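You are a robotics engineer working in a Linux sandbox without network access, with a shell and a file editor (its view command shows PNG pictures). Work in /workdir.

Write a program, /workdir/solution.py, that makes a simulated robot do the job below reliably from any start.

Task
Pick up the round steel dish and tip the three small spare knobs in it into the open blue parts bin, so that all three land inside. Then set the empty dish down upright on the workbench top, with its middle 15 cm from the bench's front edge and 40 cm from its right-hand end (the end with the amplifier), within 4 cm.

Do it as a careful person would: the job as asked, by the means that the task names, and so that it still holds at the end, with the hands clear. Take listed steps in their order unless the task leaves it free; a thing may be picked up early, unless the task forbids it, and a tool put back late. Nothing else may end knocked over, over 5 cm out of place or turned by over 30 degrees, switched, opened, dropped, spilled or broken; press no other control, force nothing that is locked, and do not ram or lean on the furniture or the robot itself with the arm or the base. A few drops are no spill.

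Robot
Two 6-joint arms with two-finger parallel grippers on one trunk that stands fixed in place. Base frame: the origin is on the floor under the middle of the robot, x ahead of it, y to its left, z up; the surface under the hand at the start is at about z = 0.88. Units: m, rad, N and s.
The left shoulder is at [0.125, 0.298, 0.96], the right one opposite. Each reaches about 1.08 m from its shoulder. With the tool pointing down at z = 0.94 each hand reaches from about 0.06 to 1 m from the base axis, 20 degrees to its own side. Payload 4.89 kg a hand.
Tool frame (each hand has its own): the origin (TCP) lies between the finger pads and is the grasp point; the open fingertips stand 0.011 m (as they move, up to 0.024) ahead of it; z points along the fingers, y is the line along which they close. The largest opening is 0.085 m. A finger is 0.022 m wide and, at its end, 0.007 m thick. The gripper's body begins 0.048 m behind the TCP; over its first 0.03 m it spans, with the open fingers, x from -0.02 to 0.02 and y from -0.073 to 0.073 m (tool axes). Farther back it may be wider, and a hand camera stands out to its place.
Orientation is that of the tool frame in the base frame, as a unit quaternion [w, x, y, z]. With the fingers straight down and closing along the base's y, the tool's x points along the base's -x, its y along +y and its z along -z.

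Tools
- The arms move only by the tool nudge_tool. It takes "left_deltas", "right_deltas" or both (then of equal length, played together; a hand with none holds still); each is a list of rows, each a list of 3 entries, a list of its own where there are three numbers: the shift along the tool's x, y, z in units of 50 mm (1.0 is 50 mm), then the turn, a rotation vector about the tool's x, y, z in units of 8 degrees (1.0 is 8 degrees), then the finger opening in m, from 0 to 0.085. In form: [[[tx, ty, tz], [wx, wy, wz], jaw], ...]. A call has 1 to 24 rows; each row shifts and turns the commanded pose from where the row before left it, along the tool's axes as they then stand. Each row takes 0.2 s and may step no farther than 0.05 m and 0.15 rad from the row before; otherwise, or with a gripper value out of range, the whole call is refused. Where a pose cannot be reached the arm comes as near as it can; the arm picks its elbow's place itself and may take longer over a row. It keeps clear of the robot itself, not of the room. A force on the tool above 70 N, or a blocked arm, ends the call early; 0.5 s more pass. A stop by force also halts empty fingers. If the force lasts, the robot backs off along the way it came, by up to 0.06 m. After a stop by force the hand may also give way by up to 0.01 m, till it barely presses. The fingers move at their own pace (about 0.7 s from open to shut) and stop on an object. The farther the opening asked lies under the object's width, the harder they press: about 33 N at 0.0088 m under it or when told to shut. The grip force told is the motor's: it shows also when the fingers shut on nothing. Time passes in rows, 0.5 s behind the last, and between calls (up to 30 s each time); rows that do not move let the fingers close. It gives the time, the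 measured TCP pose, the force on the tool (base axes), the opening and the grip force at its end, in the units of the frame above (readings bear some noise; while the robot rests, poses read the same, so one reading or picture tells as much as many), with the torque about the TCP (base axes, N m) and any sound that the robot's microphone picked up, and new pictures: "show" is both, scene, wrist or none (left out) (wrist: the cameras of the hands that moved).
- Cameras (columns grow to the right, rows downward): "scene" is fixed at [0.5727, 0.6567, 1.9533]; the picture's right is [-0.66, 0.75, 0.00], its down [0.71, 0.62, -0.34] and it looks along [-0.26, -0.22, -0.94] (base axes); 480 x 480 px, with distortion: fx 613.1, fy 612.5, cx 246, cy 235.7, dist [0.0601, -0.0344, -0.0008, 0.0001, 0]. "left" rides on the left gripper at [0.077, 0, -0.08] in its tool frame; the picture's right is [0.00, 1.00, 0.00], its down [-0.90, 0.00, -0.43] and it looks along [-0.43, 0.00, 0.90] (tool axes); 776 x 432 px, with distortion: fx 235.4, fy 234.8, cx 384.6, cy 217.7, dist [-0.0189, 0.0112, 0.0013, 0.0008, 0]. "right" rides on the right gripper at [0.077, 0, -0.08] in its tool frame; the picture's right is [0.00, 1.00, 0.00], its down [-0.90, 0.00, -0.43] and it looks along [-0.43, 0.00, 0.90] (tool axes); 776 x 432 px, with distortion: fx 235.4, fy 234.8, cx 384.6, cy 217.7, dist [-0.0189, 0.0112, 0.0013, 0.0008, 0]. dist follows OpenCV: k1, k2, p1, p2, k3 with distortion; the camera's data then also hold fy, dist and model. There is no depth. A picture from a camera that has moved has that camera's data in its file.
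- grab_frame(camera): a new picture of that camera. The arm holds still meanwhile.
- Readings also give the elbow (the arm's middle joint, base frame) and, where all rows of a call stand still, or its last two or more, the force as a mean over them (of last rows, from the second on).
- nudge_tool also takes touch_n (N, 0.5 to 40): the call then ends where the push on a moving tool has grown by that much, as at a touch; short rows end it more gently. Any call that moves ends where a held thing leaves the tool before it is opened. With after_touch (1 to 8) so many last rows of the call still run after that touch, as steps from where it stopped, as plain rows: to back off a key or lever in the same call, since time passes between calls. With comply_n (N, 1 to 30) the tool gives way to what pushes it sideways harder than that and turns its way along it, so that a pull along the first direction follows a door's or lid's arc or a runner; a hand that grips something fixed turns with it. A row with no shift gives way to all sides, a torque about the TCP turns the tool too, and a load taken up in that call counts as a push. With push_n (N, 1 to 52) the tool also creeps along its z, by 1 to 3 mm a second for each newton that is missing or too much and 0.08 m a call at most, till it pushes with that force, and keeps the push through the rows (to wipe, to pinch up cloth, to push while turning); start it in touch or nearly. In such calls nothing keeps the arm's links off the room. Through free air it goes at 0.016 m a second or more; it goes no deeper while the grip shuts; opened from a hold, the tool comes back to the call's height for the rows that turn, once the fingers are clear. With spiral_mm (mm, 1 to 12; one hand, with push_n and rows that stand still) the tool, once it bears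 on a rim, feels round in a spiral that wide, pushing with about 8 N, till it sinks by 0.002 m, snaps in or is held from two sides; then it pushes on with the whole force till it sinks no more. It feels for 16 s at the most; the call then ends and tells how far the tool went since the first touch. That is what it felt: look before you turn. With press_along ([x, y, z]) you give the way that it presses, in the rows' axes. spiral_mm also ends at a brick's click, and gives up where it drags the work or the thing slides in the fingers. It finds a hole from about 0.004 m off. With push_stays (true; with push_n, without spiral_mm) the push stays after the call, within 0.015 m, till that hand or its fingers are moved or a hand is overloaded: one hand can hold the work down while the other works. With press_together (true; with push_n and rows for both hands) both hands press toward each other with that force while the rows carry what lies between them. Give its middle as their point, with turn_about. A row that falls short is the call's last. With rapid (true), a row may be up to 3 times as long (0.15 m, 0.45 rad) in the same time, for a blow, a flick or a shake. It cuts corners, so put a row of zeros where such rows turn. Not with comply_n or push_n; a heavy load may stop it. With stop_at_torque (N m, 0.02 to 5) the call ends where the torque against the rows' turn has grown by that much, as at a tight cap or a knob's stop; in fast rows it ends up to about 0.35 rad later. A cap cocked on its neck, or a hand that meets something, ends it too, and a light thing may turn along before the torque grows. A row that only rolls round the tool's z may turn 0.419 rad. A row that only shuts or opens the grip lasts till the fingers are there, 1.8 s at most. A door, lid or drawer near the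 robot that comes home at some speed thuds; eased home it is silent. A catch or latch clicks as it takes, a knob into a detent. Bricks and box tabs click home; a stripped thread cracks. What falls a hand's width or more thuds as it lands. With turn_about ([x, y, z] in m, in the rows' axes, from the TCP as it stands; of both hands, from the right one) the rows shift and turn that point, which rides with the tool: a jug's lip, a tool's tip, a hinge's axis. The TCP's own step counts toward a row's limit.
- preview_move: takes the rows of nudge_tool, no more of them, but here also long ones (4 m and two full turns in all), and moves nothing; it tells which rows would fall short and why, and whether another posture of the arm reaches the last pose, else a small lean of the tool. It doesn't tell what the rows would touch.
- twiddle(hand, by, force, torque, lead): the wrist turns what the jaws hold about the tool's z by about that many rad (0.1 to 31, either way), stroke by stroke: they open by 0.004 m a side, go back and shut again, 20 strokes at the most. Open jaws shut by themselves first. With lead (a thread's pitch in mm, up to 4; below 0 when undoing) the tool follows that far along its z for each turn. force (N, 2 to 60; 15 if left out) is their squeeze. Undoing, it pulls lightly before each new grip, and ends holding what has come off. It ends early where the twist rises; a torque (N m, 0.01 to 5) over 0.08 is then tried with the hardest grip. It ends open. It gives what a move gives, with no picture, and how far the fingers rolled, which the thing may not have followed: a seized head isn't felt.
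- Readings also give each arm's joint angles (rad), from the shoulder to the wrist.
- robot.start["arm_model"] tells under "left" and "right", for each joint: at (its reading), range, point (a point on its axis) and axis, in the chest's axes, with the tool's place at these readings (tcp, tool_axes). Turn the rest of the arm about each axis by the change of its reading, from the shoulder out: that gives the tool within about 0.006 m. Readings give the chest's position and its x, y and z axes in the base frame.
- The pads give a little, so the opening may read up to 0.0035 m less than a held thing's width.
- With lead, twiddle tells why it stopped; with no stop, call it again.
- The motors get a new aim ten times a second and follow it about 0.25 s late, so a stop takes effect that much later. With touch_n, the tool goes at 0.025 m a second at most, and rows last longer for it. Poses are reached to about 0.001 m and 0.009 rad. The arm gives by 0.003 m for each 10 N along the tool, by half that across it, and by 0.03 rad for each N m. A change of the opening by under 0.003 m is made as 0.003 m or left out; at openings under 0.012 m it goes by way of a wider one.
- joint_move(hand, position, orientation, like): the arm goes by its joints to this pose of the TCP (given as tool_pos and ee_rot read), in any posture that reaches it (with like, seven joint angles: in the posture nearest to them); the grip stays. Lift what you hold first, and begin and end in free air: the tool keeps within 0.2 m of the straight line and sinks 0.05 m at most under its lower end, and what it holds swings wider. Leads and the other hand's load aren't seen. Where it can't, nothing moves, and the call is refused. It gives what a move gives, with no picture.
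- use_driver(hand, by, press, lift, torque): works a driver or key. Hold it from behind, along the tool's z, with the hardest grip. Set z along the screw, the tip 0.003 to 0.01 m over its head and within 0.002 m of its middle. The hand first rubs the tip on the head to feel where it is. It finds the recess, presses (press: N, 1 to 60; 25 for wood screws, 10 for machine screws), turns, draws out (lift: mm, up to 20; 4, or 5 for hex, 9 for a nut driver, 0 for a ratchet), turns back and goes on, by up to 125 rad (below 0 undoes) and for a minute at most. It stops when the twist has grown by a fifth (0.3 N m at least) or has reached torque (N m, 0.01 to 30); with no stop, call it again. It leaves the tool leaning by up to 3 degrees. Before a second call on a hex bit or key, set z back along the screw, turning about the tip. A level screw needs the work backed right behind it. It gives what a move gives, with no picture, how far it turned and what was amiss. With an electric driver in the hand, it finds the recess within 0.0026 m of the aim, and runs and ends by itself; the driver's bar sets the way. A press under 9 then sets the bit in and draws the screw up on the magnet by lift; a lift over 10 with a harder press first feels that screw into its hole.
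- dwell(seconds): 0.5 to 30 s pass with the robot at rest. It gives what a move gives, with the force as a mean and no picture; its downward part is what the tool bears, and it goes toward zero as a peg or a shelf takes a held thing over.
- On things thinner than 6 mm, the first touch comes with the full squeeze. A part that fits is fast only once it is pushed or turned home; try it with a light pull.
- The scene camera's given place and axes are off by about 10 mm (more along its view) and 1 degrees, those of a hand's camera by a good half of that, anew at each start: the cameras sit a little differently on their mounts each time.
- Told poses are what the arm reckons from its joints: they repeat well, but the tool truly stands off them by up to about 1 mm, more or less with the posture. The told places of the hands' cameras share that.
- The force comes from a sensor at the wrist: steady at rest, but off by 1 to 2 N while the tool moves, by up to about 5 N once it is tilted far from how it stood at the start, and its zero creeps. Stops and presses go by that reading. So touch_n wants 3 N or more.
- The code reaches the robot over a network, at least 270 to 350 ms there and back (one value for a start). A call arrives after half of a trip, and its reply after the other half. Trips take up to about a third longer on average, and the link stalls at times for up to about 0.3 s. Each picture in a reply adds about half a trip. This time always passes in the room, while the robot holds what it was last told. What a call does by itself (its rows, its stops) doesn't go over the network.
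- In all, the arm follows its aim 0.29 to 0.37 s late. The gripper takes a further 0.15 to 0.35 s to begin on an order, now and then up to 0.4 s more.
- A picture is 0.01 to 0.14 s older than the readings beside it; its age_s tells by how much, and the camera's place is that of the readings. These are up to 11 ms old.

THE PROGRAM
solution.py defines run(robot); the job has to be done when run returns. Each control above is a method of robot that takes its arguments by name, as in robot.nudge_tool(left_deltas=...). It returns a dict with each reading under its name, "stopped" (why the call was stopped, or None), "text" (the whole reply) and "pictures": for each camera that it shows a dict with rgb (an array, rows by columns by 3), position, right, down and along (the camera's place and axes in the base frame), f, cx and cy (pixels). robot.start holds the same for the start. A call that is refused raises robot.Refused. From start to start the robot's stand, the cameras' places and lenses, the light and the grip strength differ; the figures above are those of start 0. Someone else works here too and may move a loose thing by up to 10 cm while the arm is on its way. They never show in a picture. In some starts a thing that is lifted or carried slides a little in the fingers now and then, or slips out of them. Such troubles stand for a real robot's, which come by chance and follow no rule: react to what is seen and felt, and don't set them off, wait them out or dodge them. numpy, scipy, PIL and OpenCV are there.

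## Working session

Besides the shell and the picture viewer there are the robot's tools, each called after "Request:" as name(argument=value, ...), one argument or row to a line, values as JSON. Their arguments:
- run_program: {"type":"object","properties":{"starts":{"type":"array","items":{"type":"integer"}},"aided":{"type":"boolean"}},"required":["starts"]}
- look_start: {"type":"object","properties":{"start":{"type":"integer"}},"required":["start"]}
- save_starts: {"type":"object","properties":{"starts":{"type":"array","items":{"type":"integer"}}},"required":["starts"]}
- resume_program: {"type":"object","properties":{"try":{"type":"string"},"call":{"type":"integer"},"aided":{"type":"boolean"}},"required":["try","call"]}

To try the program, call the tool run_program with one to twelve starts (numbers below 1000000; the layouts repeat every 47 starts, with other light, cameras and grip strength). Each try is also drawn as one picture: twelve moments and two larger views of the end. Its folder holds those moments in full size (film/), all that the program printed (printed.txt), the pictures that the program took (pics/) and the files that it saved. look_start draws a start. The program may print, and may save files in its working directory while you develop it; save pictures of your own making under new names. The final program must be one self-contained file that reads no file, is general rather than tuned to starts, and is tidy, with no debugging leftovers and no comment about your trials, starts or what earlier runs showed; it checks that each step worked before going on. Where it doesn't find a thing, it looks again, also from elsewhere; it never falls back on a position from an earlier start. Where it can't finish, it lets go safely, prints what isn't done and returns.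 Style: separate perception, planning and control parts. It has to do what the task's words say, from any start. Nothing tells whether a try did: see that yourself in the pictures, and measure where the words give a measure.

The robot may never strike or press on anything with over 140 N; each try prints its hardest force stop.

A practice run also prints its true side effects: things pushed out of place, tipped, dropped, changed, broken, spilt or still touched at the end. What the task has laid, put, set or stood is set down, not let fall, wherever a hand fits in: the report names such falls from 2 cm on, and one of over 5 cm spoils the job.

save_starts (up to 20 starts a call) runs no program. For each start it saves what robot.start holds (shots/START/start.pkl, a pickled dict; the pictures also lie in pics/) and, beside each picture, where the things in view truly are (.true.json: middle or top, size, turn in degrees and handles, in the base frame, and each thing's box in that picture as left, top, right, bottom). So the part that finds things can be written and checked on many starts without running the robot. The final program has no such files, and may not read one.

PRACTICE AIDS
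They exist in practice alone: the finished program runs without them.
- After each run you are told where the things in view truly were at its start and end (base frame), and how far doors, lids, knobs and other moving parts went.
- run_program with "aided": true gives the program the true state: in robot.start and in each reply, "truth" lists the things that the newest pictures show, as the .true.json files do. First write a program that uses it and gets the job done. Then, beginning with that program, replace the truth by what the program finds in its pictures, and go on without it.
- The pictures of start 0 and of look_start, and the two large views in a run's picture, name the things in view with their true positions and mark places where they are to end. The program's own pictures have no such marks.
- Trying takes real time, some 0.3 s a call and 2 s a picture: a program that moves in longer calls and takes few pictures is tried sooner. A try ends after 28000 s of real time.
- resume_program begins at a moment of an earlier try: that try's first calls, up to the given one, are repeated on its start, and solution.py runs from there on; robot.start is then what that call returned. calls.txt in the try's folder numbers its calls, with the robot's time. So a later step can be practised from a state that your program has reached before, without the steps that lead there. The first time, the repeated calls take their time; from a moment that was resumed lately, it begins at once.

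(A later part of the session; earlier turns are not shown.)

```bash
cd /workdir; cat src/p3_kin.py src/p4_plan.py
```

```text
class ArmModel:
    """Closed-form inverse kinematics of one arm, in the posture that it starts in."""

    JOINTS = [0, 1, 3, 4, 5, 6]

    def __init__(self, start, hand):
        model = start["arm_model"][hand]
        chest = np.array(start["chest position"])
        point = np.array(model["point"])[self.JOINTS] + chest
        axis = unit(np.array(model["axis"])[self.JOINTS])
        tool = pose(np.array(model["tool_axes"]).T, np.array(model["tcp"]) + chest)
        self.at = np.array(model["at"])[self.JOINTS]
        self.range = np.array(model["range"])[self.JOINTS]
        self.base, normal = point[0], axis[1]
        self.hand_length = dot(tool[:3, 3] - point[4], tool[:3, 2])
        wrist = tool[:3, 3] - self.hand_length * tool[:3, 2]
        flat = point - np.outer(point @ normal, normal)
        self.upper = np.linalg.norm(flat[2] - flat[1])
        self.fore = np.linalg.norm(flat[3] - flat[2])
        self.offset = dot(wrist - self.base, normal)
        self.wrist_length = np.linalg.norm(wrist - point[4])
        link = unit(wrist - point[4])
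        self.shoulder_side = np.sign(np.cross(wrist - self.base, normal)[2])
        self.wrist_side = np.sign(dot(link, np.cross(normal, tool[:3, 2])))
        self.signs = np.sign([axis[0, 2], 1, dot(axis[2], normal), dot(axis[3], normal),
                              dot(axis[4], link), dot(axis[5], tool[:3, 2])])
        self.zero = self._solve(tool)[0]

    def _solve(self, tools):
        """Angles between the links, the joints' places, and the reach left over."""
        def angle(a, b, about):
            return np.arctan2(dot(np.cross(a, b), about), dot(a, b))

        z = tools[..., :3, 2]
        wrist = tools[..., :3, 3] - self.hand_length * z
        out = wrist - self.base
        radius = np.hypot(out[..., 0], out[..., 1])
        bearing = np.arctan2(out[..., 1], out[..., 0]) + self.shoulder_side * np.arccos(
            np.clip(self.offset / radius, -1, 1))
        normal = heading(bearing)
        link = self.wrist_side * unit(np.cross(normal, z))
        knuckle = wrist - self.wrist_length * link
        forearm_end = knuckle - self.offset * normal
        span = np.linalg.norm(forearm_end - self.base, axis=-1)[..., None]
        along = (forearm_end - self.base) / span
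        near = (span ** 2 + self.upper ** 2 - self.fore ** 2) / (2 * span)
        rise = np.sqrt(np.maximum(self.upper ** 2 - near ** 2, 0))
        elbow = self.base + near * along + rise * self.shoulder_side * np.cross(along, normal)
        upper, fore = elbow - self.base, forearm_end - elbow
        angles = np.stack([bearing, angle(UP, upper, normal), angle(upper, fore, normal),
                           angle(fore, link, normal), angle(normal, z, link),
                           angle(link, tools[..., :3, 0], z)], axis=-1)
        joints = dict(elbow=elbow, forearm_end=forearm_end, knuckle=knuckle, wrist=wrist,
                      normal=normal, link=link)
        return angles, joints, self.upper + self.fore - span[..., 0]

    def solve(self, tools):
        """Joint readings within the ranges, the joints' places and the reach left over."""
        angles, joints, spare = self._solve(tools)
        middle = self.range.mean(axis=1)
        return middle + wrap(self.at + self.signs * (angles - self.zero) - middle), joints, spare


def pinch(side):
    """The tool's pose in the dish's frame (origin in the rim's middle, x toward the fingers)."""
    z = -np.cos(DISH_FLARE) * UP - np.sin(DISH_FLARE) * heading(0.0)
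    x = np.array([0.0, side, 0.0])
    return pose(np.column_stack([x, np.cross(z, x), z]), PINCH_RADIUS * heading(0.0) + PINCH_DEPTH * z)


def level(position, yaw):
    return pose(turn(np.multiply.outer(yaw, UP)), position)


def pointing_down(position, yaw=0.0):
    return level(position, yaw) @ np.diag([-1.0, 1.0, -1.0, 1.0])


def backed_off(tool, length):
    return shifted(tool, -length * tool[..., :3, 2])


def at_height(frame, z):
    return shifted(frame, np.multiply.outer(z - frame[..., 2, 3], UP))


def crowding(dishes, knobs):
    """How much the knobs are in the way of the inner finger, for dish frames with x toward the fingers."""
    cost = np.zeros(dishes.shape[:-2])
    for knob in knobs:
        radial, aside, _ = place(np.linalg.inv(dishes), knob[None])[..., 0, :].T
        gap = np.hypot(np.maximum(0.042 - radial, 0), np.maximum(np.abs(aside) - 0.011, 0)) - KNOB_RADIUS
        cost += np.where(gap < -0.003, 5.0, np.maximum(0.008 - gap, 0) * 60)
    return cost


class Planner:
    """Chooses the poses of one arm: within its reach and joint ranges, and clear of the room."""

    HAND_BALLS = np.array([[0, 0, -0.19, 0.045], [0, 0, -0.14, 0.048], [0, 0.03, -0.09, 0.04],
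                           [0, -0.03, -0.09, 0.04], [0, 0.03, -0.05, 0.025], [0, -0.03, -0.05, 0.025],
                           [0.077, 0, -0.10, 0.032]])
    DISH_SKIN = np.vstack([ring(DISH_RADIUS, 0, 36), ring(0.069, -0.015, 32), ring(0.064, -0.031, 28),
                           ring(0.045, -DISH_HEIGHT, 20), ring(0.02, -DISH_HEIGHT, 8)])
    TILTS = np.radians([42, 48, 53, 58, 63, 68, 77, 86, 95, 104])
    SAFE_TILT, BRINK = np.radians(50), np.radians(68)
    LIP_HEIGHT = 0.04
    LIP_ANGLES = np.radians([180, 150, -150, 120, -120, 90, -90])
    LEADS = np.array([0.0, 0.05, 0.10, 0.16, 0.22])
    MARGIN = 0.016
    TURN_COST = 0.5

    def __init__(self, model, bench):
        self.model, self.bench = model, bench

    def _arm_balls(self, tools, joints):
        """Middles and radii of balls that hold the forearm, the wrist and the hand."""
        elbow, end = joints["elbow"], joints["forearm_end"]
        links = [(0.6 * elbow + 0.4 * end, 0.055), (0.3 * elbow + 0.7 * end, 0.055), (end, 0.062),
                 (joints["knuckle"], 0.066), (joints["wrist"], 0.066)]
        middles = np.concatenate([np.stack([p for p, _ in links], axis=-2),
                                  place(tools, self.HAND_BALLS[:, :3])], axis=-2)
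        return middles, np.r_[[r for _, r in links], self.HAND_BALLS[:, 3]]

    def _rise_over_bin(self, points, radii, parts_bin, margin=MARGIN):
        """How far balls have to go up to clear the bin's walls by the margin."""
        x, y, z = np.moveaxis(place(np.linalg.inv(parts_bin.frame), points), -1, 0)
        past_sides, past_ends = np.abs(y) - BIN_WIDTH / 2, np.abs(x) - BIN_LENGTH / 2
        walls = [(past_ends, np.maximum(past_sides, -past_sides - 0.006), BIN_HEIGHT),
                 (np.maximum(x - BIN_LENGTH / 2, BIN_LENGTH / 2 - 0.015 - x), past_sides, BIN_HEIGHT),
                 (np.abs(x + BIN_LENGTH / 2 - 0.003) - 0.003, past_sides, BIN_LOW_END),
                 (past_ends, past_sides, KNOB_HEIGHT + 0.006)]
        reach, rise = radii + margin, -np.inf
        for dx, dy, top in walls:
            gap = np.hypot(np.maximum(dx, 0), np.maximum(dy, 0))
            above = top + np.sqrt(np.maximum(reach ** 2 - gap ** 2, 0)) - z
            rise = np.maximum(rise, np.where(gap < reach, above, -np.inf))
        return rise.max(axis=-1)

    def _rise(self, tools, joints, parts_bin):
        """How far the arm has to go up to clear the bin, the bench and the clutter at its back."""
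        middles, radii = self._arm_balls(tools, joints)
        depth = (middles - self.bench.corner) @ self.bench.inward + radii
        clutter = np.interp(depth, [-0.03, 0.0, 0.26, 0.30, 0.48, 0.56], [-0.06, 0.0, 0.0, 0.04, 0.12, 0.42])
        over_bench = (BENCH_Z + clutter + radii + self.MARGIN - middles[..., 2]).max(axis=-1)
        return np.maximum(over_bench, self._rise_over_bin(middles, radii, parts_bin))

    def _self_gap(self, tools, joints):
        """Distance of the hand from the arm's own foot, upper arm and forearm."""
        hand = place(tools, self.HAND_BALLS[:, :3])
        side = self.model.offset * joints["normal"]
        base = np.broadcast_to(self.model.base, side.shape)
        gap = np.inf
        for a, b, radius in [(base - 0.2 * UP, base, 0.08), (base + side, joints["elbow"] + side, 0.07),
                             (joints["elbow"], joints["forearm_end"], 0.045)]:
            a, axis = a[..., None, :], (b - a)[..., None, :]
            s = np.clip(dot(hand - a, axis) / dot(axis, axis), 0, 1)[..., None]
            gap = np.minimum(gap, np.linalg.norm(hand - a - s * axis, axis=-1) - radius)
        return (gap - self.HAND_BALLS[:, 3]).min(axis=-1)

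    def _slacks(self, paths, parts_bin):
        """Whether the joints run smoothly, and the room to each limit: (room, least, least planned, ample)."""
        q, joints, spare = self.model.solve(paths)
        to_limit = np.minimum(q - self.model.range[:, 0], self.model.range[:, 1] - q)[..., [0, 1, 3, 4, 5]]
        from_axis = np.linalg.norm((joints["wrist"] - self.model.base)[..., :2], axis=-1)
        smooth = np.abs(np.diff(q, axis=-2)).max(axis=(-2, -1), initial=0) < 1.0
        return smooth, [(spare, 0.003, 0.008, 0.05), (np.abs(np.sin(q[..., 4])), 0.28, 0.3, 0.7),
                        (to_limit.min(axis=-1), 0.04, 0.06, 0.3), (from_axis, 0.19, 0.2, 0.3),
                        (self.model.range[2, 1] - q[..., 2], 0.04, 0.06, 0.3),
                        (self._self_gap(paths, joints), 0.012, 0.015, 0.05),
                        (-self._rise(paths, joints, parts_bin), -0.008, -0.002, 0.0)]

    def cost(self, paths, parts_bin):
        """Awkwardness of paths of tool poses (..., steps, 4, 4); infinite where one can't be run."""
        smooth, slacks = self._slacks(paths, parts_bin)
        total = np.where(smooth, 0.0, np.inf)
        for room, _, least, ample in slacks:
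            lack = (ample - room.min(axis=-1)) / (ample - least)
            total = total + np.where(lack > 1, np.inf, np.maximum(lack, 0) ** 2)
        return total

    def effort(self, start, ends):
        """The cost of the widest joint turn between poses."""
        return self.TURN_COST * np.abs(self.model.solve(ends)[0] - self.model.solve(start)[0]).max(axis=-1)

    def can_run(self, start, waypoints, parts_bin, grip=None, most_tilt=SAFE_TILT):
        """Whether the way keeps within all limits, or at least gets no nearer to one than it begins."""
        path = np.concatenate([[start], through(start, waypoints, grip, step=0.02, angle=0.15)])
        smooth, slacks = self._slacks(path, parts_bin)
        if grip is not None:
            dishes = path @ np.linalg.inv(grip)
            skin = place(dishes, self.DISH_SKIN)
            slacks += [(-self._rise_over_bin(skin, 0.0, parts_bin, self.MARGIN / 2), 0.0),
                       (skin[..., 2].min(axis=-1) - BENCH_Z, 0.012), (dishes[:, 2, 2], np.cos(most_tilt))]
        return smooth and all(room.min() >= min(least, room[0] - 0.001) and room[-1] >= least
                              for room, least, *_ in slacks)

    def route(self, start, end, parts_bin, grip=None):
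        """Waypoints of a way through free air from start to end, as low as may be; or None."""
        held = np.eye(4) if grip is None else grip
        first, last = start @ np.linalg.inv(held), end @ np.linalg.inv(held)
        high = max(first[2, 3], last[2, 3], TRAVEL_Z if grip is None else CARRY_Z)
        top_first, top_last = at_height(first, high), at_height(last, high)
        ways = []
        if grip is not None and first[2, 3] > last[2, 3] + 0.05:
            ways += [[part_way(top_first, top_last, share), part_way(at_height(first, last[2, 3]), last, share + 0.15)]
                     for share in (0.0, 0.15, 0.3, 0.45, 0.6)]
        spans = [(first, last), (top_first, last), (top_first, top_last)]
        ways += [list(span_) for span_ in spans]
        # The wrist may have to turn the long way round.
        for a, b in spans:
            halfway = part_way(a, b, 0.5)
            ways += [[a, pose(turn(np.pi * axis) @ halfway[:3, :3], halfway[:3, 3]), b]
                     for axis in (UP, (halfway @ held)[:3, 2])]
        for way in ways:
            way = [b @ held for a, b in zip([first, *way], [*way, last]) if not np.allclose(a, b)] or [end]
            if self.can_run(start, way, parts_bin, grip):
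                return way
        return None

    def viewpoints(self, start, target, in_sight, parts_bin, grip=None):
        """Poses from which the hand's camera looks down on a place, best first, no two from one spot."""
        yaws = np.radians(np.arange(0, 360, 15))
        if grip is None:
            sideways = unit(np.cross(target - self.model.base, UP))
            leans = turn(np.outer(np.radians([0, 18, 32]), sideways))
            rotations = (leans[:, None] @ pointing_down(np.zeros(3), yaws)[:, :3, :3]).reshape(-1, 3, 3)
        else:
            rotations = (level(np.zeros(3), yaws) @ grip)[:, :3, :3]
        offsets = lattice(span(0.18, 0.06), span(0.18, 0.06), [0.31, 0.38]).reshape(-1, 3)
        eyes = np.append(target[:2], BENCH_Z) + offsets @ [self.bench.along, self.bench.inward, UP]
        tools = pose(rotations, eyes[:, None] - rotations @ CAMERA_ON_TOOL)
        costs = (self.cost(tools[:, :, None], parts_bin) + self.effort(start, tools) + 12 * (1 - in_sight(tools))
                 + np.linalg.norm(offsets[:, :2] * [10, 25], axis=1)[:, None]).ravel()
        used = []
        for i in np.argsort(costs)[:min(np.isfinite(costs).sum(), 400)]:
            eye, rotation = np.unravel_index(i, tools.shape[:2])
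            if (all(np.linalg.norm(eyes[eye] - other) > 0.08 for other in used)
                    and self.route(start, tools[eye, rotation], parts_bin, grip) is not None):
                used.append(eyes[eye])
                yield tools[eye, rotation]

    def _tipped(self, spots, tilts):
        """The dish's frames as it is tipped toward spots on the bench: about its middle first, then its lip."""
        ahead = np.maximum(DISH_RADIUS * np.cos(tilts) - 0.018, 0)
        lips = pose(turn(np.outer(tilts, [0, 1, 0])), np.outer(ahead, heading(0.0)))
        return spots[:, None] @ lips @ pose(np.eye(3), -DISH_RADIUS * heading(0.0))

    def _pour_spots(self, parts_bin):
        """Places and directions of the lip from which knobs land inside, and their cost per metre of fall."""
        x, y, bearing = lattice(span(0.08, 0.01), span(0.03, 0.005), np.radians(np.arange(0, 360, 15))).reshape(-1, 3).T
        spots = parts_bin.frame @ level(np.c_[x, y, 0 * x], bearing)
        landings = place(spots, lattice([0.0, 0.025], span(0.027, 0.027), [0.0]).reshape(-1, 3))
        inside = place(np.linalg.inv(parts_bin.frame), landings)
        room = np.minimum(BIN_LENGTH / 2 - 0.008 - np.abs(inside[..., 0] + 0.004),
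                          BIN_WIDTH / 2 - 0.006 - np.abs(inside[..., 1])).min(axis=1)
        hazard = 30 + 300 * np.maximum(0.032 - room, 0)
        for thing in parts_bin.contents:
            apart = np.linalg.norm((landings - thing)[..., :2], axis=-1).min(axis=1)
            hazard += 700 * np.maximum(0.045 - apart, 0)
        spots, hazard, bearing = (values[room > 0.021] for values in (spots, hazard, bearing))
        skin = place(self._tipped(spots, self.TILTS[self.TILTS >= self.BRINK][:3:2]), self.DISH_SKIN)
        cost = hazard * np.maximum(self._rise_over_bin(skin, 0.0, parts_bin).max(axis=-1), self.LIP_HEIGHT)
        best = np.concatenate([group[np.argsort(cost[group])[:10]]
                               for group in (np.flatnonzero(bearing == b) for b in np.unique(bearing))])
        return spots[best], hazard[best]

    def pours(self, grip, parts_bin, count=30):
        """The best ways to tip the dish, as low in the bin as it goes: (cost, tool poses till it is empty)."""
        spots, hazard = self._pour_spots(parts_bin)
        # Where reach is short, the tipping begins nearer to the arm along the bench.
        nearer = self.bench.along * np.sign((self.model.base - parts_bin.frame[:3, 3]) @ self.bench.along)
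        early = np.interp(self.TILTS, [self.TILTS[0], np.radians(60)], [1, 0])
        dishes = shifted(self._tipped(spots, self.TILTS)[:, None], np.outer(self.LEADS, early)[..., None] * nearer)
        rise = np.maximum(self._rise_over_bin(place(dishes, self.DISH_SKIN), 0.0, parts_bin), self.LIP_HEIGHT)
        rise[..., 0] = np.maximum(rise[..., 0], BIN_HEIGHT + self.MARGIN)
        tools = dishes[:, :, None] @ level(np.zeros(3), -self.LIP_ANGLES)[:, None] @ grip
        raised = shifted(tools, rise[:, :, None, :, None] * UP)
        rise = rise[:, :, None] + np.maximum(self._rise(raised, self.model.solve(raised)[1], parts_bin), 0)
        rise[..., 1:] = np.maximum(rise[..., 1:], rise[..., :-1] - 0.04)
        tools = shifted(tools, rise[..., None] * UP)
        fall = rise[..., (self.TILTS > self.BRINK) & (self.TILTS < self.TILTS[-1])].mean(axis=-1)
        off_bench = (dishes[..., :3, 3] - self.bench.corner) @ self.bench.inward < 0.05
        cost = (self.cost(tools, parts_bin) + hazard[:, None, None] * fall + 5 * self.LEADS[:, None]
                + 0.3 * np.abs(np.sin(self.LIP_ANGLES)) + 3.0 * off_bench.any(axis=-1)[..., None]
                + np.where(fall > 0.19, np.inf, 0)).ravel()
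        tools = tools.reshape(len(cost), -1, 4, 4)
        found = []
        for i in np.argsort(cost)[:np.isfinite(cost).sum()]:
            if (all(np.linalg.norm(tools[i, 0, :3, :3] - other[0, :3, :3]) > 0.1 for _, other in found)
                    and self.can_run(tools[i, 0], tools[i], parts_bin, grip, most_tilt=np.pi)):
                found.append((cost[i], tools[i]))
                if len(found) == count:
                    break
        return found

    def pinches(self, dish, knobs, parts_bin):
        """The ways to take the dish by its wall, best first: (cost, side, tool pose)."""
        frames = level(dish, np.radians(np.arange(0, 360, 10)))
        found = []
        for side in (1, -1):
            tools = frames @ pinch(side)
            paths = np.stack([backed_off(tools, STANDOFF), backed_off(tools, STANDOFF / 2), tools,
                              shifted(tools, 0.07 * UP), at_height(tools, CARRY_Z)], axis=1)
            costs = self.cost(paths, parts_bin) + crowding(frames, knobs)
            found += [(cost, side, tool) for cost, tool in zip(costs, tools) if np.isfinite(cost)]
        return sorted(found, key=lambda option: option[0])

    def pour_from(self, start, grip, parts_bin, pours):
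        """Ways from a pose with the dish held through a pour, best first: (approach, pour)."""
        for _, pour in sorted(pours, key=lambda option: option[0] + self.effort(start, option[1][0])):
            approach = self.route(start, pour[0], parts_bin, grip)
            if approach is not None:
                yield approach, pour

    def takings(self, start, dish, knobs, parts_bin, pours=None):
        """Ways to the dish, best first: (approach, side, pinching pose). With pours, one of them has to follow."""
        options = []
        for cost, side, tool in self.pinches(dish, knobs, parts_bin):
            cost += 0.2 * self.effort(start, tool)
            if pours is None:
                options.append((cost, side, tool, None))
            elif pours[side]:
                firsts = np.array([pour[0] for _, pour in pours[side]])
                options += [(cost + pour_cost + effort, side, tool, pour[0])
                            for (pour_cost, pour), effort in zip(pours[side], self.effort(tool, firsts))]
        for _, side, tool, then in sorted(options, key=lambda option: option[0])[:400]:
            if then is None or self.route(shifted(tool, HOVER * UP), then, parts_bin, pinch(side)) is not None:
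                approach = self.route(start, backed_off(tool, STANDOFF), parts_bin)
                if approach is not None:
                    yield approach, side, tool

    def placings(self, start, grip, spot, parts_bin):
        """Ways to stand the held dish on a spot, best first: (approach, tool pose when it stands)."""
        tools = level(np.array([*spot[:2], RIM_Z]), np.radians(np.arange(0, 360, 10))) @ grip
        paths = np.stack([shifted(tools, HOVER * UP), tools, backed_off(tools, STANDOFF)], axis=1)
        costs = self.cost(paths, parts_bin) + self.effort(start, tools)
        for i in np.argsort(costs)[:np.isfinite(costs).sum()]:
            approach = self.route(start, paths[i, 0], parts_bin, grip)
            if approach is not None:
                yield approach, tools[i]
```

```bash
cd /workdir; cat src/p5_control.py src/p6_job.py; cat dev/load.py dev/pk.py dev/lg.sh
```

```text
class Trouble(Exception):
    """A step did not work."""


class Dropped(Trouble):
    """The dish has left the fingers, where it had this frame."""

    def __init__(self, frame):
        super().__init__("the dish slipped out of the fingers")
        self.frame = frame


class Slid(Trouble):
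    """The dish hangs too far out of the fingers to be tipped."""


class Hand:
    """Moves one arm along paths of tool poses and checks that it got there."""

    ROWS = 24
    EMPTY_OPENING = 0.0013

    def __init__(self, robot, name):
        self.robot, self.name = robot, name
        self.outward = 1 if name == "left" else -1
        self.reading = robot.start
        self.jaw = OPEN_JAW
        self.grip = None  # the tool's pose in the frame of the held dish
        self.mount_error = self.last_look = None

    def read(self, what):
        return self.reading[f"{self.name}_{what}"]

    @property
    def tool(self):
        w, x, y, z = self.read("ee_rot")
        return pose(Rotation.from_quat([x, y, z, w]).as_matrix(), self.read("tool_pos"))

    @property
    def holding(self):
        return self.grip is not None

    def _rows(self, path):
        rows = []
        for a, b in zip([self.tool, *path], path):
            step = np.linalg.inv(a) @ b
            rows.append([(step[:3, 3] / 0.05).tolist(), (rotvec_of(step[:3, :3]) / np.radians(8)).tolist(),
                         float(self.jaw)])
        return {f"{self.name}_deltas": rows}

    def can_reach(self, waypoints):
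        path = through(self.tool, waypoints, self.grip)
        samples = [part[-1] for part in np.array_split(path, min(len(path), self.ROWS))]
        try:
            return "fall short" not in self.robot.preview_move(**self._rows(samples))["text"]
        except self.robot.Refused:
            return False

    def _calls(self, path):
        return np.array_split(path, int(np.ceil(len(path) / self.ROWS)))

    def _send(self, path, **options):
        try:
            self.reading = self.robot.nudge_tool(**self._rows(path), **options)
        except self.robot.Refused as refusal:
            raise Trouble(f"a move was refused: {refusal}") from refusal
        if self.holding and ("left the tool" in (self.reading["stopped"] or "")
                             or self.read("opening") < self.EMPTY_OPENING):
            frame, self.grip = self.tool @ np.linalg.inv(self.grip), None
            raise Dropped(frame)

    def follow(self, path):
        """Runs through free air along closely spaced poses."""
        for part in self._calls(path):
            self._send(part)
            if (self.reading["stopped"] or distance(self.tool, part[-1]) > 0.008
                    or angle_between(self.tool, part[-1]) > 0.04):
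                raise Trouble(f"the {self.name} arm stopped short: {self.reading['stopped'] or 'no reach'}")

    def go(self, *waypoints, step=0.04, angle=0.11):
        self.follow(through(self.tool, waypoints, self.grip, step=step, angle=angle, eased=self.holding))

    def feel(self, end, force, step=0.005):
        """Goes slowly toward a pose; tells whether it touched something on the way."""
        for part in self._calls(between(self.tool, end, step=step)):
            self._send(part, touch_n=force)
            if self.reading["stopped"]:
                return True
        return False

    def open(self, opening):
        self.jaw, self.grip = opening, None
        self._send([self.tool])

    def shut(self):
        """Shuts the fingers; tells whether something is between them."""
        self.jaw = 0.0
        self._send([self.tool])
        return self.read("opening") > self.EMPTY_OPENING

    def look(self, picture=None):
        picture = picture or self.robot.grab_frame(camera=self.name)["pictures"][self.name]
        opening = min(self.read("opening"), OPEN_JAW)
        if self.mount_error is None and opening > OPEN_JAW - 0.002:
            self.mount_error = find_mount_error(View(picture), self.tool, opening)
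        view = View(picture, np.zeros(3) if self.mount_error is None else self.mount_error)
        view.hide_gripper(self.tool, opening)
        self.last_look = view, self.tool
        return view

    def in_sight(self, points, tools):
        """The share of the points that the camera would see from each tool pose, past what is in its way."""
        view, tool = self.last_look
        return view.sample(place(tool @ np.linalg.inv(tools), points), view.clear)[0].mean(axis=-1)


class Job:
    """The steps of the task, each checked before the next, and what is known so far."""

    ATTEMPTS = 12
    MOST_SLIDE, REGRIPS = 0.01, 2
    PARKING = np.array([0.40, 0.45, 1.30])
    LOOKOUTS = [((0.40, 0.45, 1.32), 0.0), ((0.60, 0.22, 1.32), 0.0), ((0.45, 0.60, 1.32), 0.6)]

    def __init__(self, robot):
        self.robot = robot
        self.hands = {name: Hand(robot, name) for name in ("left", "right")}
        self.hand = self.planner = self.bench = self.goal = self.bin = self.pours = None
        self.dish, self.dish_seen, self.knobs = None, False, []
        self.side = self.knobs_wanted = None
        self.regrips = 0
        self.emptied = self.placed = self.counted = False

    # Looking

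    def scene(self):
        return View(self.robot.grab_frame(camera="scene")["pictures"]["scene"])

    def views_of_room(self):
        """The first pictures, then new ones from other places high up: (hand cameras', scene camera's)."""
        pictures = self.robot.start["pictures"]
        yield [hand.look(pictures[name]) for name, hand in self.hands.items()], View(pictures["scene"])
        for position, yaw in self.LOOKOUTS:
            for hand in self.hands.values():
                lookout = pointing_down(np.multiply(position, [1, hand.outward, 1]), yaw * hand.outward)
                if hand.can_reach([lookout]):
                    hand.go(lookout)
            yield [hand.look() for hand in self.hands.values()], self.scene()

    def survey(self):
        """Finds the dish, the bin and the bench's corner, picks the working arm and parks the other."""
        dish = parts_bin = bench = None
        for close, wide in self.views_of_room():
            dish = best_of([dish, *map(find_dish, close)], 0.55) or find_dish(wide)
            parts_bin = best_of([parts_bin, *map(find_bin, close)], 0.9) or find_bin(wide)
            if dish:
                bench = best_of([bench, *(find_bench(view, dish[1]) for view in close)])
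            if dish and parts_bin and bench:
                break
        else:
            raise Trouble("the dish, the bin and the bench's corner aren't all found")
        self.dish, self.dish_seen, self.bin, self.bench = dish[1], True, parts_bin[1], bench[1]
        self.goal = self.bench.spot(GOAL_FROM_RIGHT_END, GOAL_FROM_FRONT)
        self.hand, idle = sorted(self.hands.values(), key=lambda hand: -hand.outward * self.bin.frame[1, 3])
        self.planner = Planner(ArmModel(self.robot.start, self.hand.name), self.bench)
        idle.go(pointing_down(self.PARKING * [1, idle.outward, 1]))

    def look(self):
        """A picture from the working hand. A held dish is measured in it, and masked."""
        view = self.hand.look()
        if self.hand.holding:
            found = find_held_dish(view, self.hand.tool, self.side)
            if found is None:
                raise Trouble("the dish isn't seen in the fingers")
            self.hand.grip = np.linalg.inv(found[1]) @ self.hand.tool
            self.knobs = find_knobs_in_dish(view, found[1])
            view.hide(place(found[1], 1.05 * Planner.DISH_SKIN))
        return view

    def views_of(self, points):
        """Pictures of a place from above, each from another spot."""
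        tools = self.planner.viewpoints(self.hand.tool, points.mean(axis=0),
                                        lambda poses: self.hand.in_sight(points, poses), self.bin, self.hand.grip)
        for tool in itertools.islice(tools, 3):
            way = self.planner.route(self.hand.tool, tool, self.bin, self.hand.grip)
            if way is not None and self.hand.can_reach(way):
                self.hand.go(*way)
                yield self.look()

    def views_of_bin(self):
        return self.views_of(place(self.bin.frame, 1.1 * BinOutline.FACES.reshape(-1, 3)))

    def locate_bin(self):
        """Measures the bin and its contents from above; tells whether it stands where it was thought to."""
        before = self.bin
        for _ in range(3):
            for view in self.views_of_bin():
                last, found = self.bin, find_bin(view, self.bin)
                rough = found or find_bin(self.scene(), self.bin)
                if rough is not None:
                    self.bin, self.pours = rough[1], None
                    if found and found[0] > 0.85:
                        self.bin.contents = find_knobs_in_bin(view, self.bin.frame)
                        DEBUG(f"bin {found[0]:.2f} lead {self.bin.lead:.0f}", bin=self.bin)
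                        return distance(before.frame, self.bin.frame) < 0.01
                    if distance(last.frame, self.bin.frame) > 0.04:
                        break
        raise Trouble("the bin isn't found")

    def locate_dish(self):
        """Finds the standing dish anew, beginning where it was last."""
        for _ in range(2):
            for view in self.views_of(self.dish + ring(0.15, 0, 16)):
                if self.note_dish(view):
                    return
                found = find_dish(self.scene())
                if found is not None and np.linalg.norm(found[1] - self.dish) > 0.05:
                    self.dish = found[1]
                    break
        raise Trouble("the dish isn't found upright on the bench")

    def note_dish(self, view):
        found = find_dish(view)
        self.dish_seen = found is not None
        if self.dish_seen:
            self.dish, self.knobs = found[1], find_knobs_in_dish(view, level(found[1], 0.0))
            DEBUG(f"dish {found[0]:.2f} knobs {len(self.knobs)}", dish=self.dish)
        return self.dish_seen

    def dish_at_goal(self):
        return np.linalg.norm((self.dish - self.goal)[:2]) < GOAL_TOLERANCE / 3

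    def all_knobs_in_bin(self):
        self.hand.jaw = OPEN_JAW
        for view in self.views_of_bin():
            found = find_bin(view, self.bin)
            DEBUG(f"count {found and len(find_knobs_in_bin(view, found[1].frame))} of {self.knobs_wanted}", knobs=1)
            if found is not None and len(find_knobs_in_bin(view, found[1].frame)) >= self.knobs_wanted:
                return True
        return False

    def check_hold(self):
        """Asks for a new grip where the dish has slid out so far that tipping it is unsafe."""
        slide = distance(self.hand.grip, pinch(self.side))
        if slide > self.MOST_SLIDE and not self.emptied and self.regrips < self.REGRIPS:
            self.regrips += 1
            raise Slid(f"the dish has slid {1000 * slide:.0f} mm in the fingers")

    # Handling

    def first_reachable(self, options, waypoints, what):
        for option in itertools.islice(options, 12):
            if self.hand.can_reach(waypoints(option)):
                return option
        raise Trouble(f"no way is found to {what}")

    def reach_over_dish(self, obstacles):
        """Brings the open fingers in line with the dish's wall; gives the pinching pose."""
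        bin_sure = False
        for _ in range(6):
            if not self.dish_seen:
                self.locate_dish()
            if self.pours is None and not self.emptied:
                self.pours = {side: self.planner.pours(pinch(side), self.bin) for side in (1, -1)}
            options = self.planner.takings(self.hand.tool, self.dish, [*self.knobs, *obstacles], self.bin,
                                           None if self.emptied else self.pours)
            approach, self.side, tool = self.first_reachable(options, lambda o: [*o[0], o[2]], "the dish")
            self.hand.jaw = PINCH_JAW
            self.hand.go(*approach)
            view, expected = self.look(), self.dish
            self.note_dish(view)
            if not bin_sure and bin_has_moved(view, self.bin.frame, 0.12):
                bin_sure = self.locate_bin()
            elif self.dish_seen and np.linalg.norm(self.dish - expected) < 0.015:
                tool = shifted(tool, self.dish - expected)
                if crowding(tool @ np.linalg.inv(pinch(self.side)), self.knobs) < 2:
                    return tool
        raise Trouble("the fingers can't be brought to the dish")

    def pick_up(self):
        obstacles = []
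        for _ in range(4):
            tool = self.reach_over_dish(obstacles)
            self.hand.go(backed_off(tool, 0.04), step=0.025)
            if self.hand.feel(tool, 5):
                obstacles.append(tool[:3, 3] + 0.015 * unit(self.dish - tool[:3, 3]))
            elif self.hand.shut():
                self.hand.grip, self.placed = pinch(self.side), False
                self.hand.go(shifted(tool, HOVER * UP), step=0.01)
                self.look()
                DEBUG("held", grip=self.hand.grip)
                return self.check_hold()
            self.let_go()
        raise Trouble("the dish can't be gripped")

    def let_go(self):
        self.hand.open(PINCH_JAW)
        self.hand.go(backed_off(self.hand.tool, STANDOFF), step=0.03)

    def reach_over_bin(self):
        """Carries the dish to where the tipping begins; gives the tool's poses through the tipping."""
        bin_sure = False
        for _ in range(4):
            grip = self.hand.grip
            options = self.planner.pour_from(self.hand.tool, grip, self.bin, self.planner.pours(grip, self.bin))
            approach, tipping = self.first_reachable(options, lambda o: [*o[0], *o[1]], "tip the dish")
            self.hand.go(*approach, step=0.035)
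            view = self.look()
            tipping = tipping @ np.linalg.inv(grip) @ self.hand.grip
            DEBUG("stage", grip=self.hand.grip, pour=(tipping, self.hand.grip, self.bin))
            self.check_hold()
            if not bin_sure and bin_has_moved(view, self.bin.frame, 0.03):
                bin_sure = self.locate_bin()
            elif (self.planner.can_run(self.hand.tool, tipping, self.bin, self.hand.grip, most_tilt=np.pi)
                  and self.hand.can_reach(tipping)):
                return tipping
        raise Trouble("the dish can't be brought over the bin")

    def tip_out(self):
        """Tips the dish in the bin, slowly where the knobs leave it; once more if one is seen to stay."""
        brink = np.searchsorted(Planner.TILTS, Planner.BRINK) + 1
        for _ in range(2):
            tipping = self.reach_over_bin()
            self.hand.follow(through(self.hand.tool, tipping[:brink], step=0.015, angle=0.09))
            self.hand.follow(through(self.hand.tool, tipping[brink:], step=0.01, angle=0.04))
            self.emptied = True
            self.hand.follow(through(self.hand.tool, tipping[-2::-1], step=0.02, angle=0.11))
            self.look()
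            DEBUG(f"poured, knobs {len(self.knobs)}", grip=self.hand.grip, knobs=1)
            if not self.knobs:
                return

    def set_down(self, spot):
        """Stands the held dish on a spot, lowering it by feel, lets go and looks where it stands."""
        grip = self.hand.grip
        options = self.planner.placings(self.hand.tool, grip, spot, self.bin)
        approach, standing = self.first_reachable(options, lambda o: [*o[0], o[1]], "stand the dish")
        self.hand.go(*approach, step=0.035)
        self.look()
        DEBUG("hover", grip=self.hand.grip)
        standing = standing @ np.linalg.inv(grip) @ self.hand.grip
        self.hand.go(shifted(standing, 0.025 * UP))
        touched = self.hand.feel(shifted(standing, -0.025 * UP), 4)
        self.look()
        DEBUG("down %.4f" % ((self.hand.tool @ np.linalg.inv(self.hand.grip))[2, 3] - RIM_Z), grip=self.hand.grip)
        if not touched or (self.hand.tool @ np.linalg.inv(self.hand.grip))[2, 3] > RIM_Z + 0.012:
            raise Trouble("the dish doesn't meet the bench top")
        self.dish, self.dish_seen = np.append(spot[:2], RIM_Z), False
        self.let_go()
        if not self.note_dish(self.look()):
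            self.locate_dish()

    def back_out(self, trouble):
        """Gets clear after a step that didn't work, so that it can be tried anew."""
        if isinstance(trouble, Slid):
            return self.set_down(self.dish)
        if isinstance(trouble, Dropped):
            self.dish, self.dish_seen = np.append(trouble.frame[:2, 3], RIM_Z), False
            self.hand.open(OPEN_JAW)
        higher = at_height(self.hand.tool, min(self.hand.tool[2, 3] + 0.04, max(self.hand.tool[2, 3], TRAVEL_Z)))
        if self.hand.can_reach([higher]):
            self.hand.go(higher)
        self.look()

    def advance(self):
        """Does the steps that are still to do; tells whether there is nothing more to try."""
        if self.knobs_wanted is None:
            self.locate_bin()
            self.knobs_wanted = len(self.bin.contents) + KNOB_COUNT
        if not self.placed or not self.emptied:
            if not self.hand.holding:
                self.pick_up()
            if not self.emptied:
                self.tip_out()
            self.set_down(self.goal)
            self.placed = self.dish_at_goal()
        if self.placed:
            self.counted = self.all_knobs_in_bin()
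            self.emptied = self.counted or not self.knobs
        return self.placed and self.emptied

    def carry_out(self):
        self.survey()
        trouble = None
        for _ in range(self.ATTEMPTS):
            try:
                if trouble is not None:
                    self.back_out(trouble)
                    trouble = None
                if self.advance():
                    return
            except Trouble as caught:
                print(f"Trouble: {caught}.")
                trouble = caught

    def let_go_safely(self):
        """Stands a dish that is still held on the bench: where it came from, at its goal, or right below."""
        for spot in (self.dish, self.goal):
            with contextlib.suppress(Trouble):
                if self.hand.holding:
                    self.set_down(spot)
        with contextlib.suppress(Trouble):
            if self.hand.holding and self.hand.feel(at_height(self.hand.tool, BENCH_Z), 6):
                self.let_go()


def run(robot):
    job = Job(robot)
    try:
        job.carry_out()
    except Trouble as trouble:
        print(f"Trouble: {trouble}.")
    if job.hand is not None:
        job.let_go_safely()
    if not job.counted:
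        print("Not done: the three knobs are not all seen in the bin.")
    if not job.placed:
        print("Not done: the empty dish is not seen standing at its place on the bench.")
    if job.counted and job.placed:
        print("Done: the three knobs are in the bin and the empty dish stands at its place.")
exec(open('dev/data.py').read())
for _f in sorted(glob.glob('src/p[1-4]*.py')): exec(compile(open(_f).read(),_f,'exec'))
def toolof(d,h):
    w,x,y,z=d[h+'_ee_rot']; return pose(Rotation.from_quat([x,y,z,w]).as_matrix(),d[h+'_tool_pos'])
_ME={}
def mount(s,h):
    if (s,h) not in _ME:
        d,T=shot(s); _ME[s,h]=find_mount_error(View(d['pictures'][h]),toolof(d,h),0.085)
    return _ME[s,h]
def start_view(s,h):
    d,T=shot(s)
    if h=='scene': v=View(d['pictures'][h])
    else: v=View(d['pictures'][h],mount(s,h)); v.hide_gripper(toolof(d,h),0.085)
    v.rgb=d['pictures'][h]['rgb']; return v,T
def snap_view(f,opening):
    s=int(re.search(r'start(\d+)',f)[1]); d=pickle.load(open(f,'rb')); h,p=list(d['pictures'].items())[0]
    v=View(p,mount(s,h) if h!='scene' else (0,0,0)); v.rgb=p['rgb']
    if d.get('tool') is not None: v.hide_gripper(d['tool'],opening)
    return v,d
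def run_view(f,held=False):
    d=pickle.load(open(f,'rb')); h,p=list(d['pictures'].items())[0]; key=(os.path.dirname(f),h)
    if h!='scene' and key not in _ME:
        st=pickle.load(open(os.path.dirname(f)+'/start.pkl','rb')); _ME[key]=find_mount_error(View(st['pictures'][h]),toolof(st,h),0.085)
    v=View(p,_ME[key] if h!='scene' else (0,0,0)); v.rgb=p['rgb']
    if h!='scene':
        d['tool']=toolof(d['reading'],h); d['opening']=min(d['reading'][h+'_opening'],0.085); v.hide_gripper(d['tool'],d['opening'])
    return v,d
def truebin(T):
    b=T['knob bin']; return level(np.array([*b['centre'][:2],0.88]),np.radians(b['yaw']+90))
DEBUG=lambda *a,**k:None
import pickle, sys, numpy as np, cv2, glob
out=sys.argv[1]; cols=int(sys.argv[2]); ims=[]
for f in sys.argv[3:]:
    if f.endswith('.png'): im=cv2.imread(f)
    else:
        d=pickle.load(open(f,'rb')); im=list(d['pictures'].values())[0]['rgb'][:,:,::-1].copy()
    c=np.zeros((432,776,3),np.uint8); 
    if im.shape[0]!=432: im=cv2.resize(im,(432,432))
    c[:,:im.shape[1]]=im
    cv2.putText(c,f.split('/')[-1],(5,25),0,0.7,(0,255,0),2); ims.append(c)
while len(ims)%cols: ims.append(np.zeros_like(ims[0]))
cv2.imwrite(out,np.vstack([np.hstack(ims[i:i+cols]) for i in range(0,len(ims),cols)]))
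#!/bin/bash
for d in "$@"; do echo "== $d"; grep -vE "check_bin|row . .left hand.: the force on the tool changed" $d/log.txt | cut -c1-230 | sed -e 's/stopped stopped in//' -e 's/the commanded pose is now the//' ; done
```

```bash
cd /workdir; ls runs/014_start0 runs/014_start1; cat dev/data.py; python dev/pk.py /tmp/a.png 2 $(ls runs/014_start0/0*.pkl | tail -5) runs/014_start0/00.pkl
```

```text
runs/014_start0:
00.pkl
01.pkl
02.pkl
03.pkl
04.pkl
05.pkl
06.pkl
07.pkl
08.pkl
calls.txt
film
film.png
log.txt
pics
printed.txt
solution.py
start.pkl

runs/014_start1:
00.pkl
01.pkl
02.pkl
03.pkl
04.pkl
05.pkl
06.pkl
07.pkl
08.pkl
09.pkl
10.pkl
calls.txt
film
film.png
log.txt
pics
printed.txt
solution.py
start.pkl
import pickle,json,glob,re,time,sys,os
import numpy as np, cv2
np.set_printoptions(precision=3,suppress=True,linewidth=200)
def shot(s):
    d=pickle.load(open(f'shots/{s}/start.pkl','rb')); T={}
    for c in ('scene','left','right'):
        for t in json.load(open(f'shots/{s}/pics/000_{c}.true.json'))['things']: T[t['name']]=t
    return d,T
def mont(ims,cols,out):
    h=max(i.shape[0] for i in ims); w=max(i.shape[1] for i in ims); o=[]
    for i in ims:
        if i.ndim==2: i=np.dstack([i]*3)
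        c=np.zeros((h,w,3),np.uint8); c[:i.shape[0],:i.shape[1]]=i; o.append(c)
    while len(o)%cols: o.append(np.zeros_like(o[0]))
    cv2.imwrite(out,np.vstack([np.hstack(o[i:i+cols]) for i in range(0,len(o),cols)])[:,:,::-1])
```

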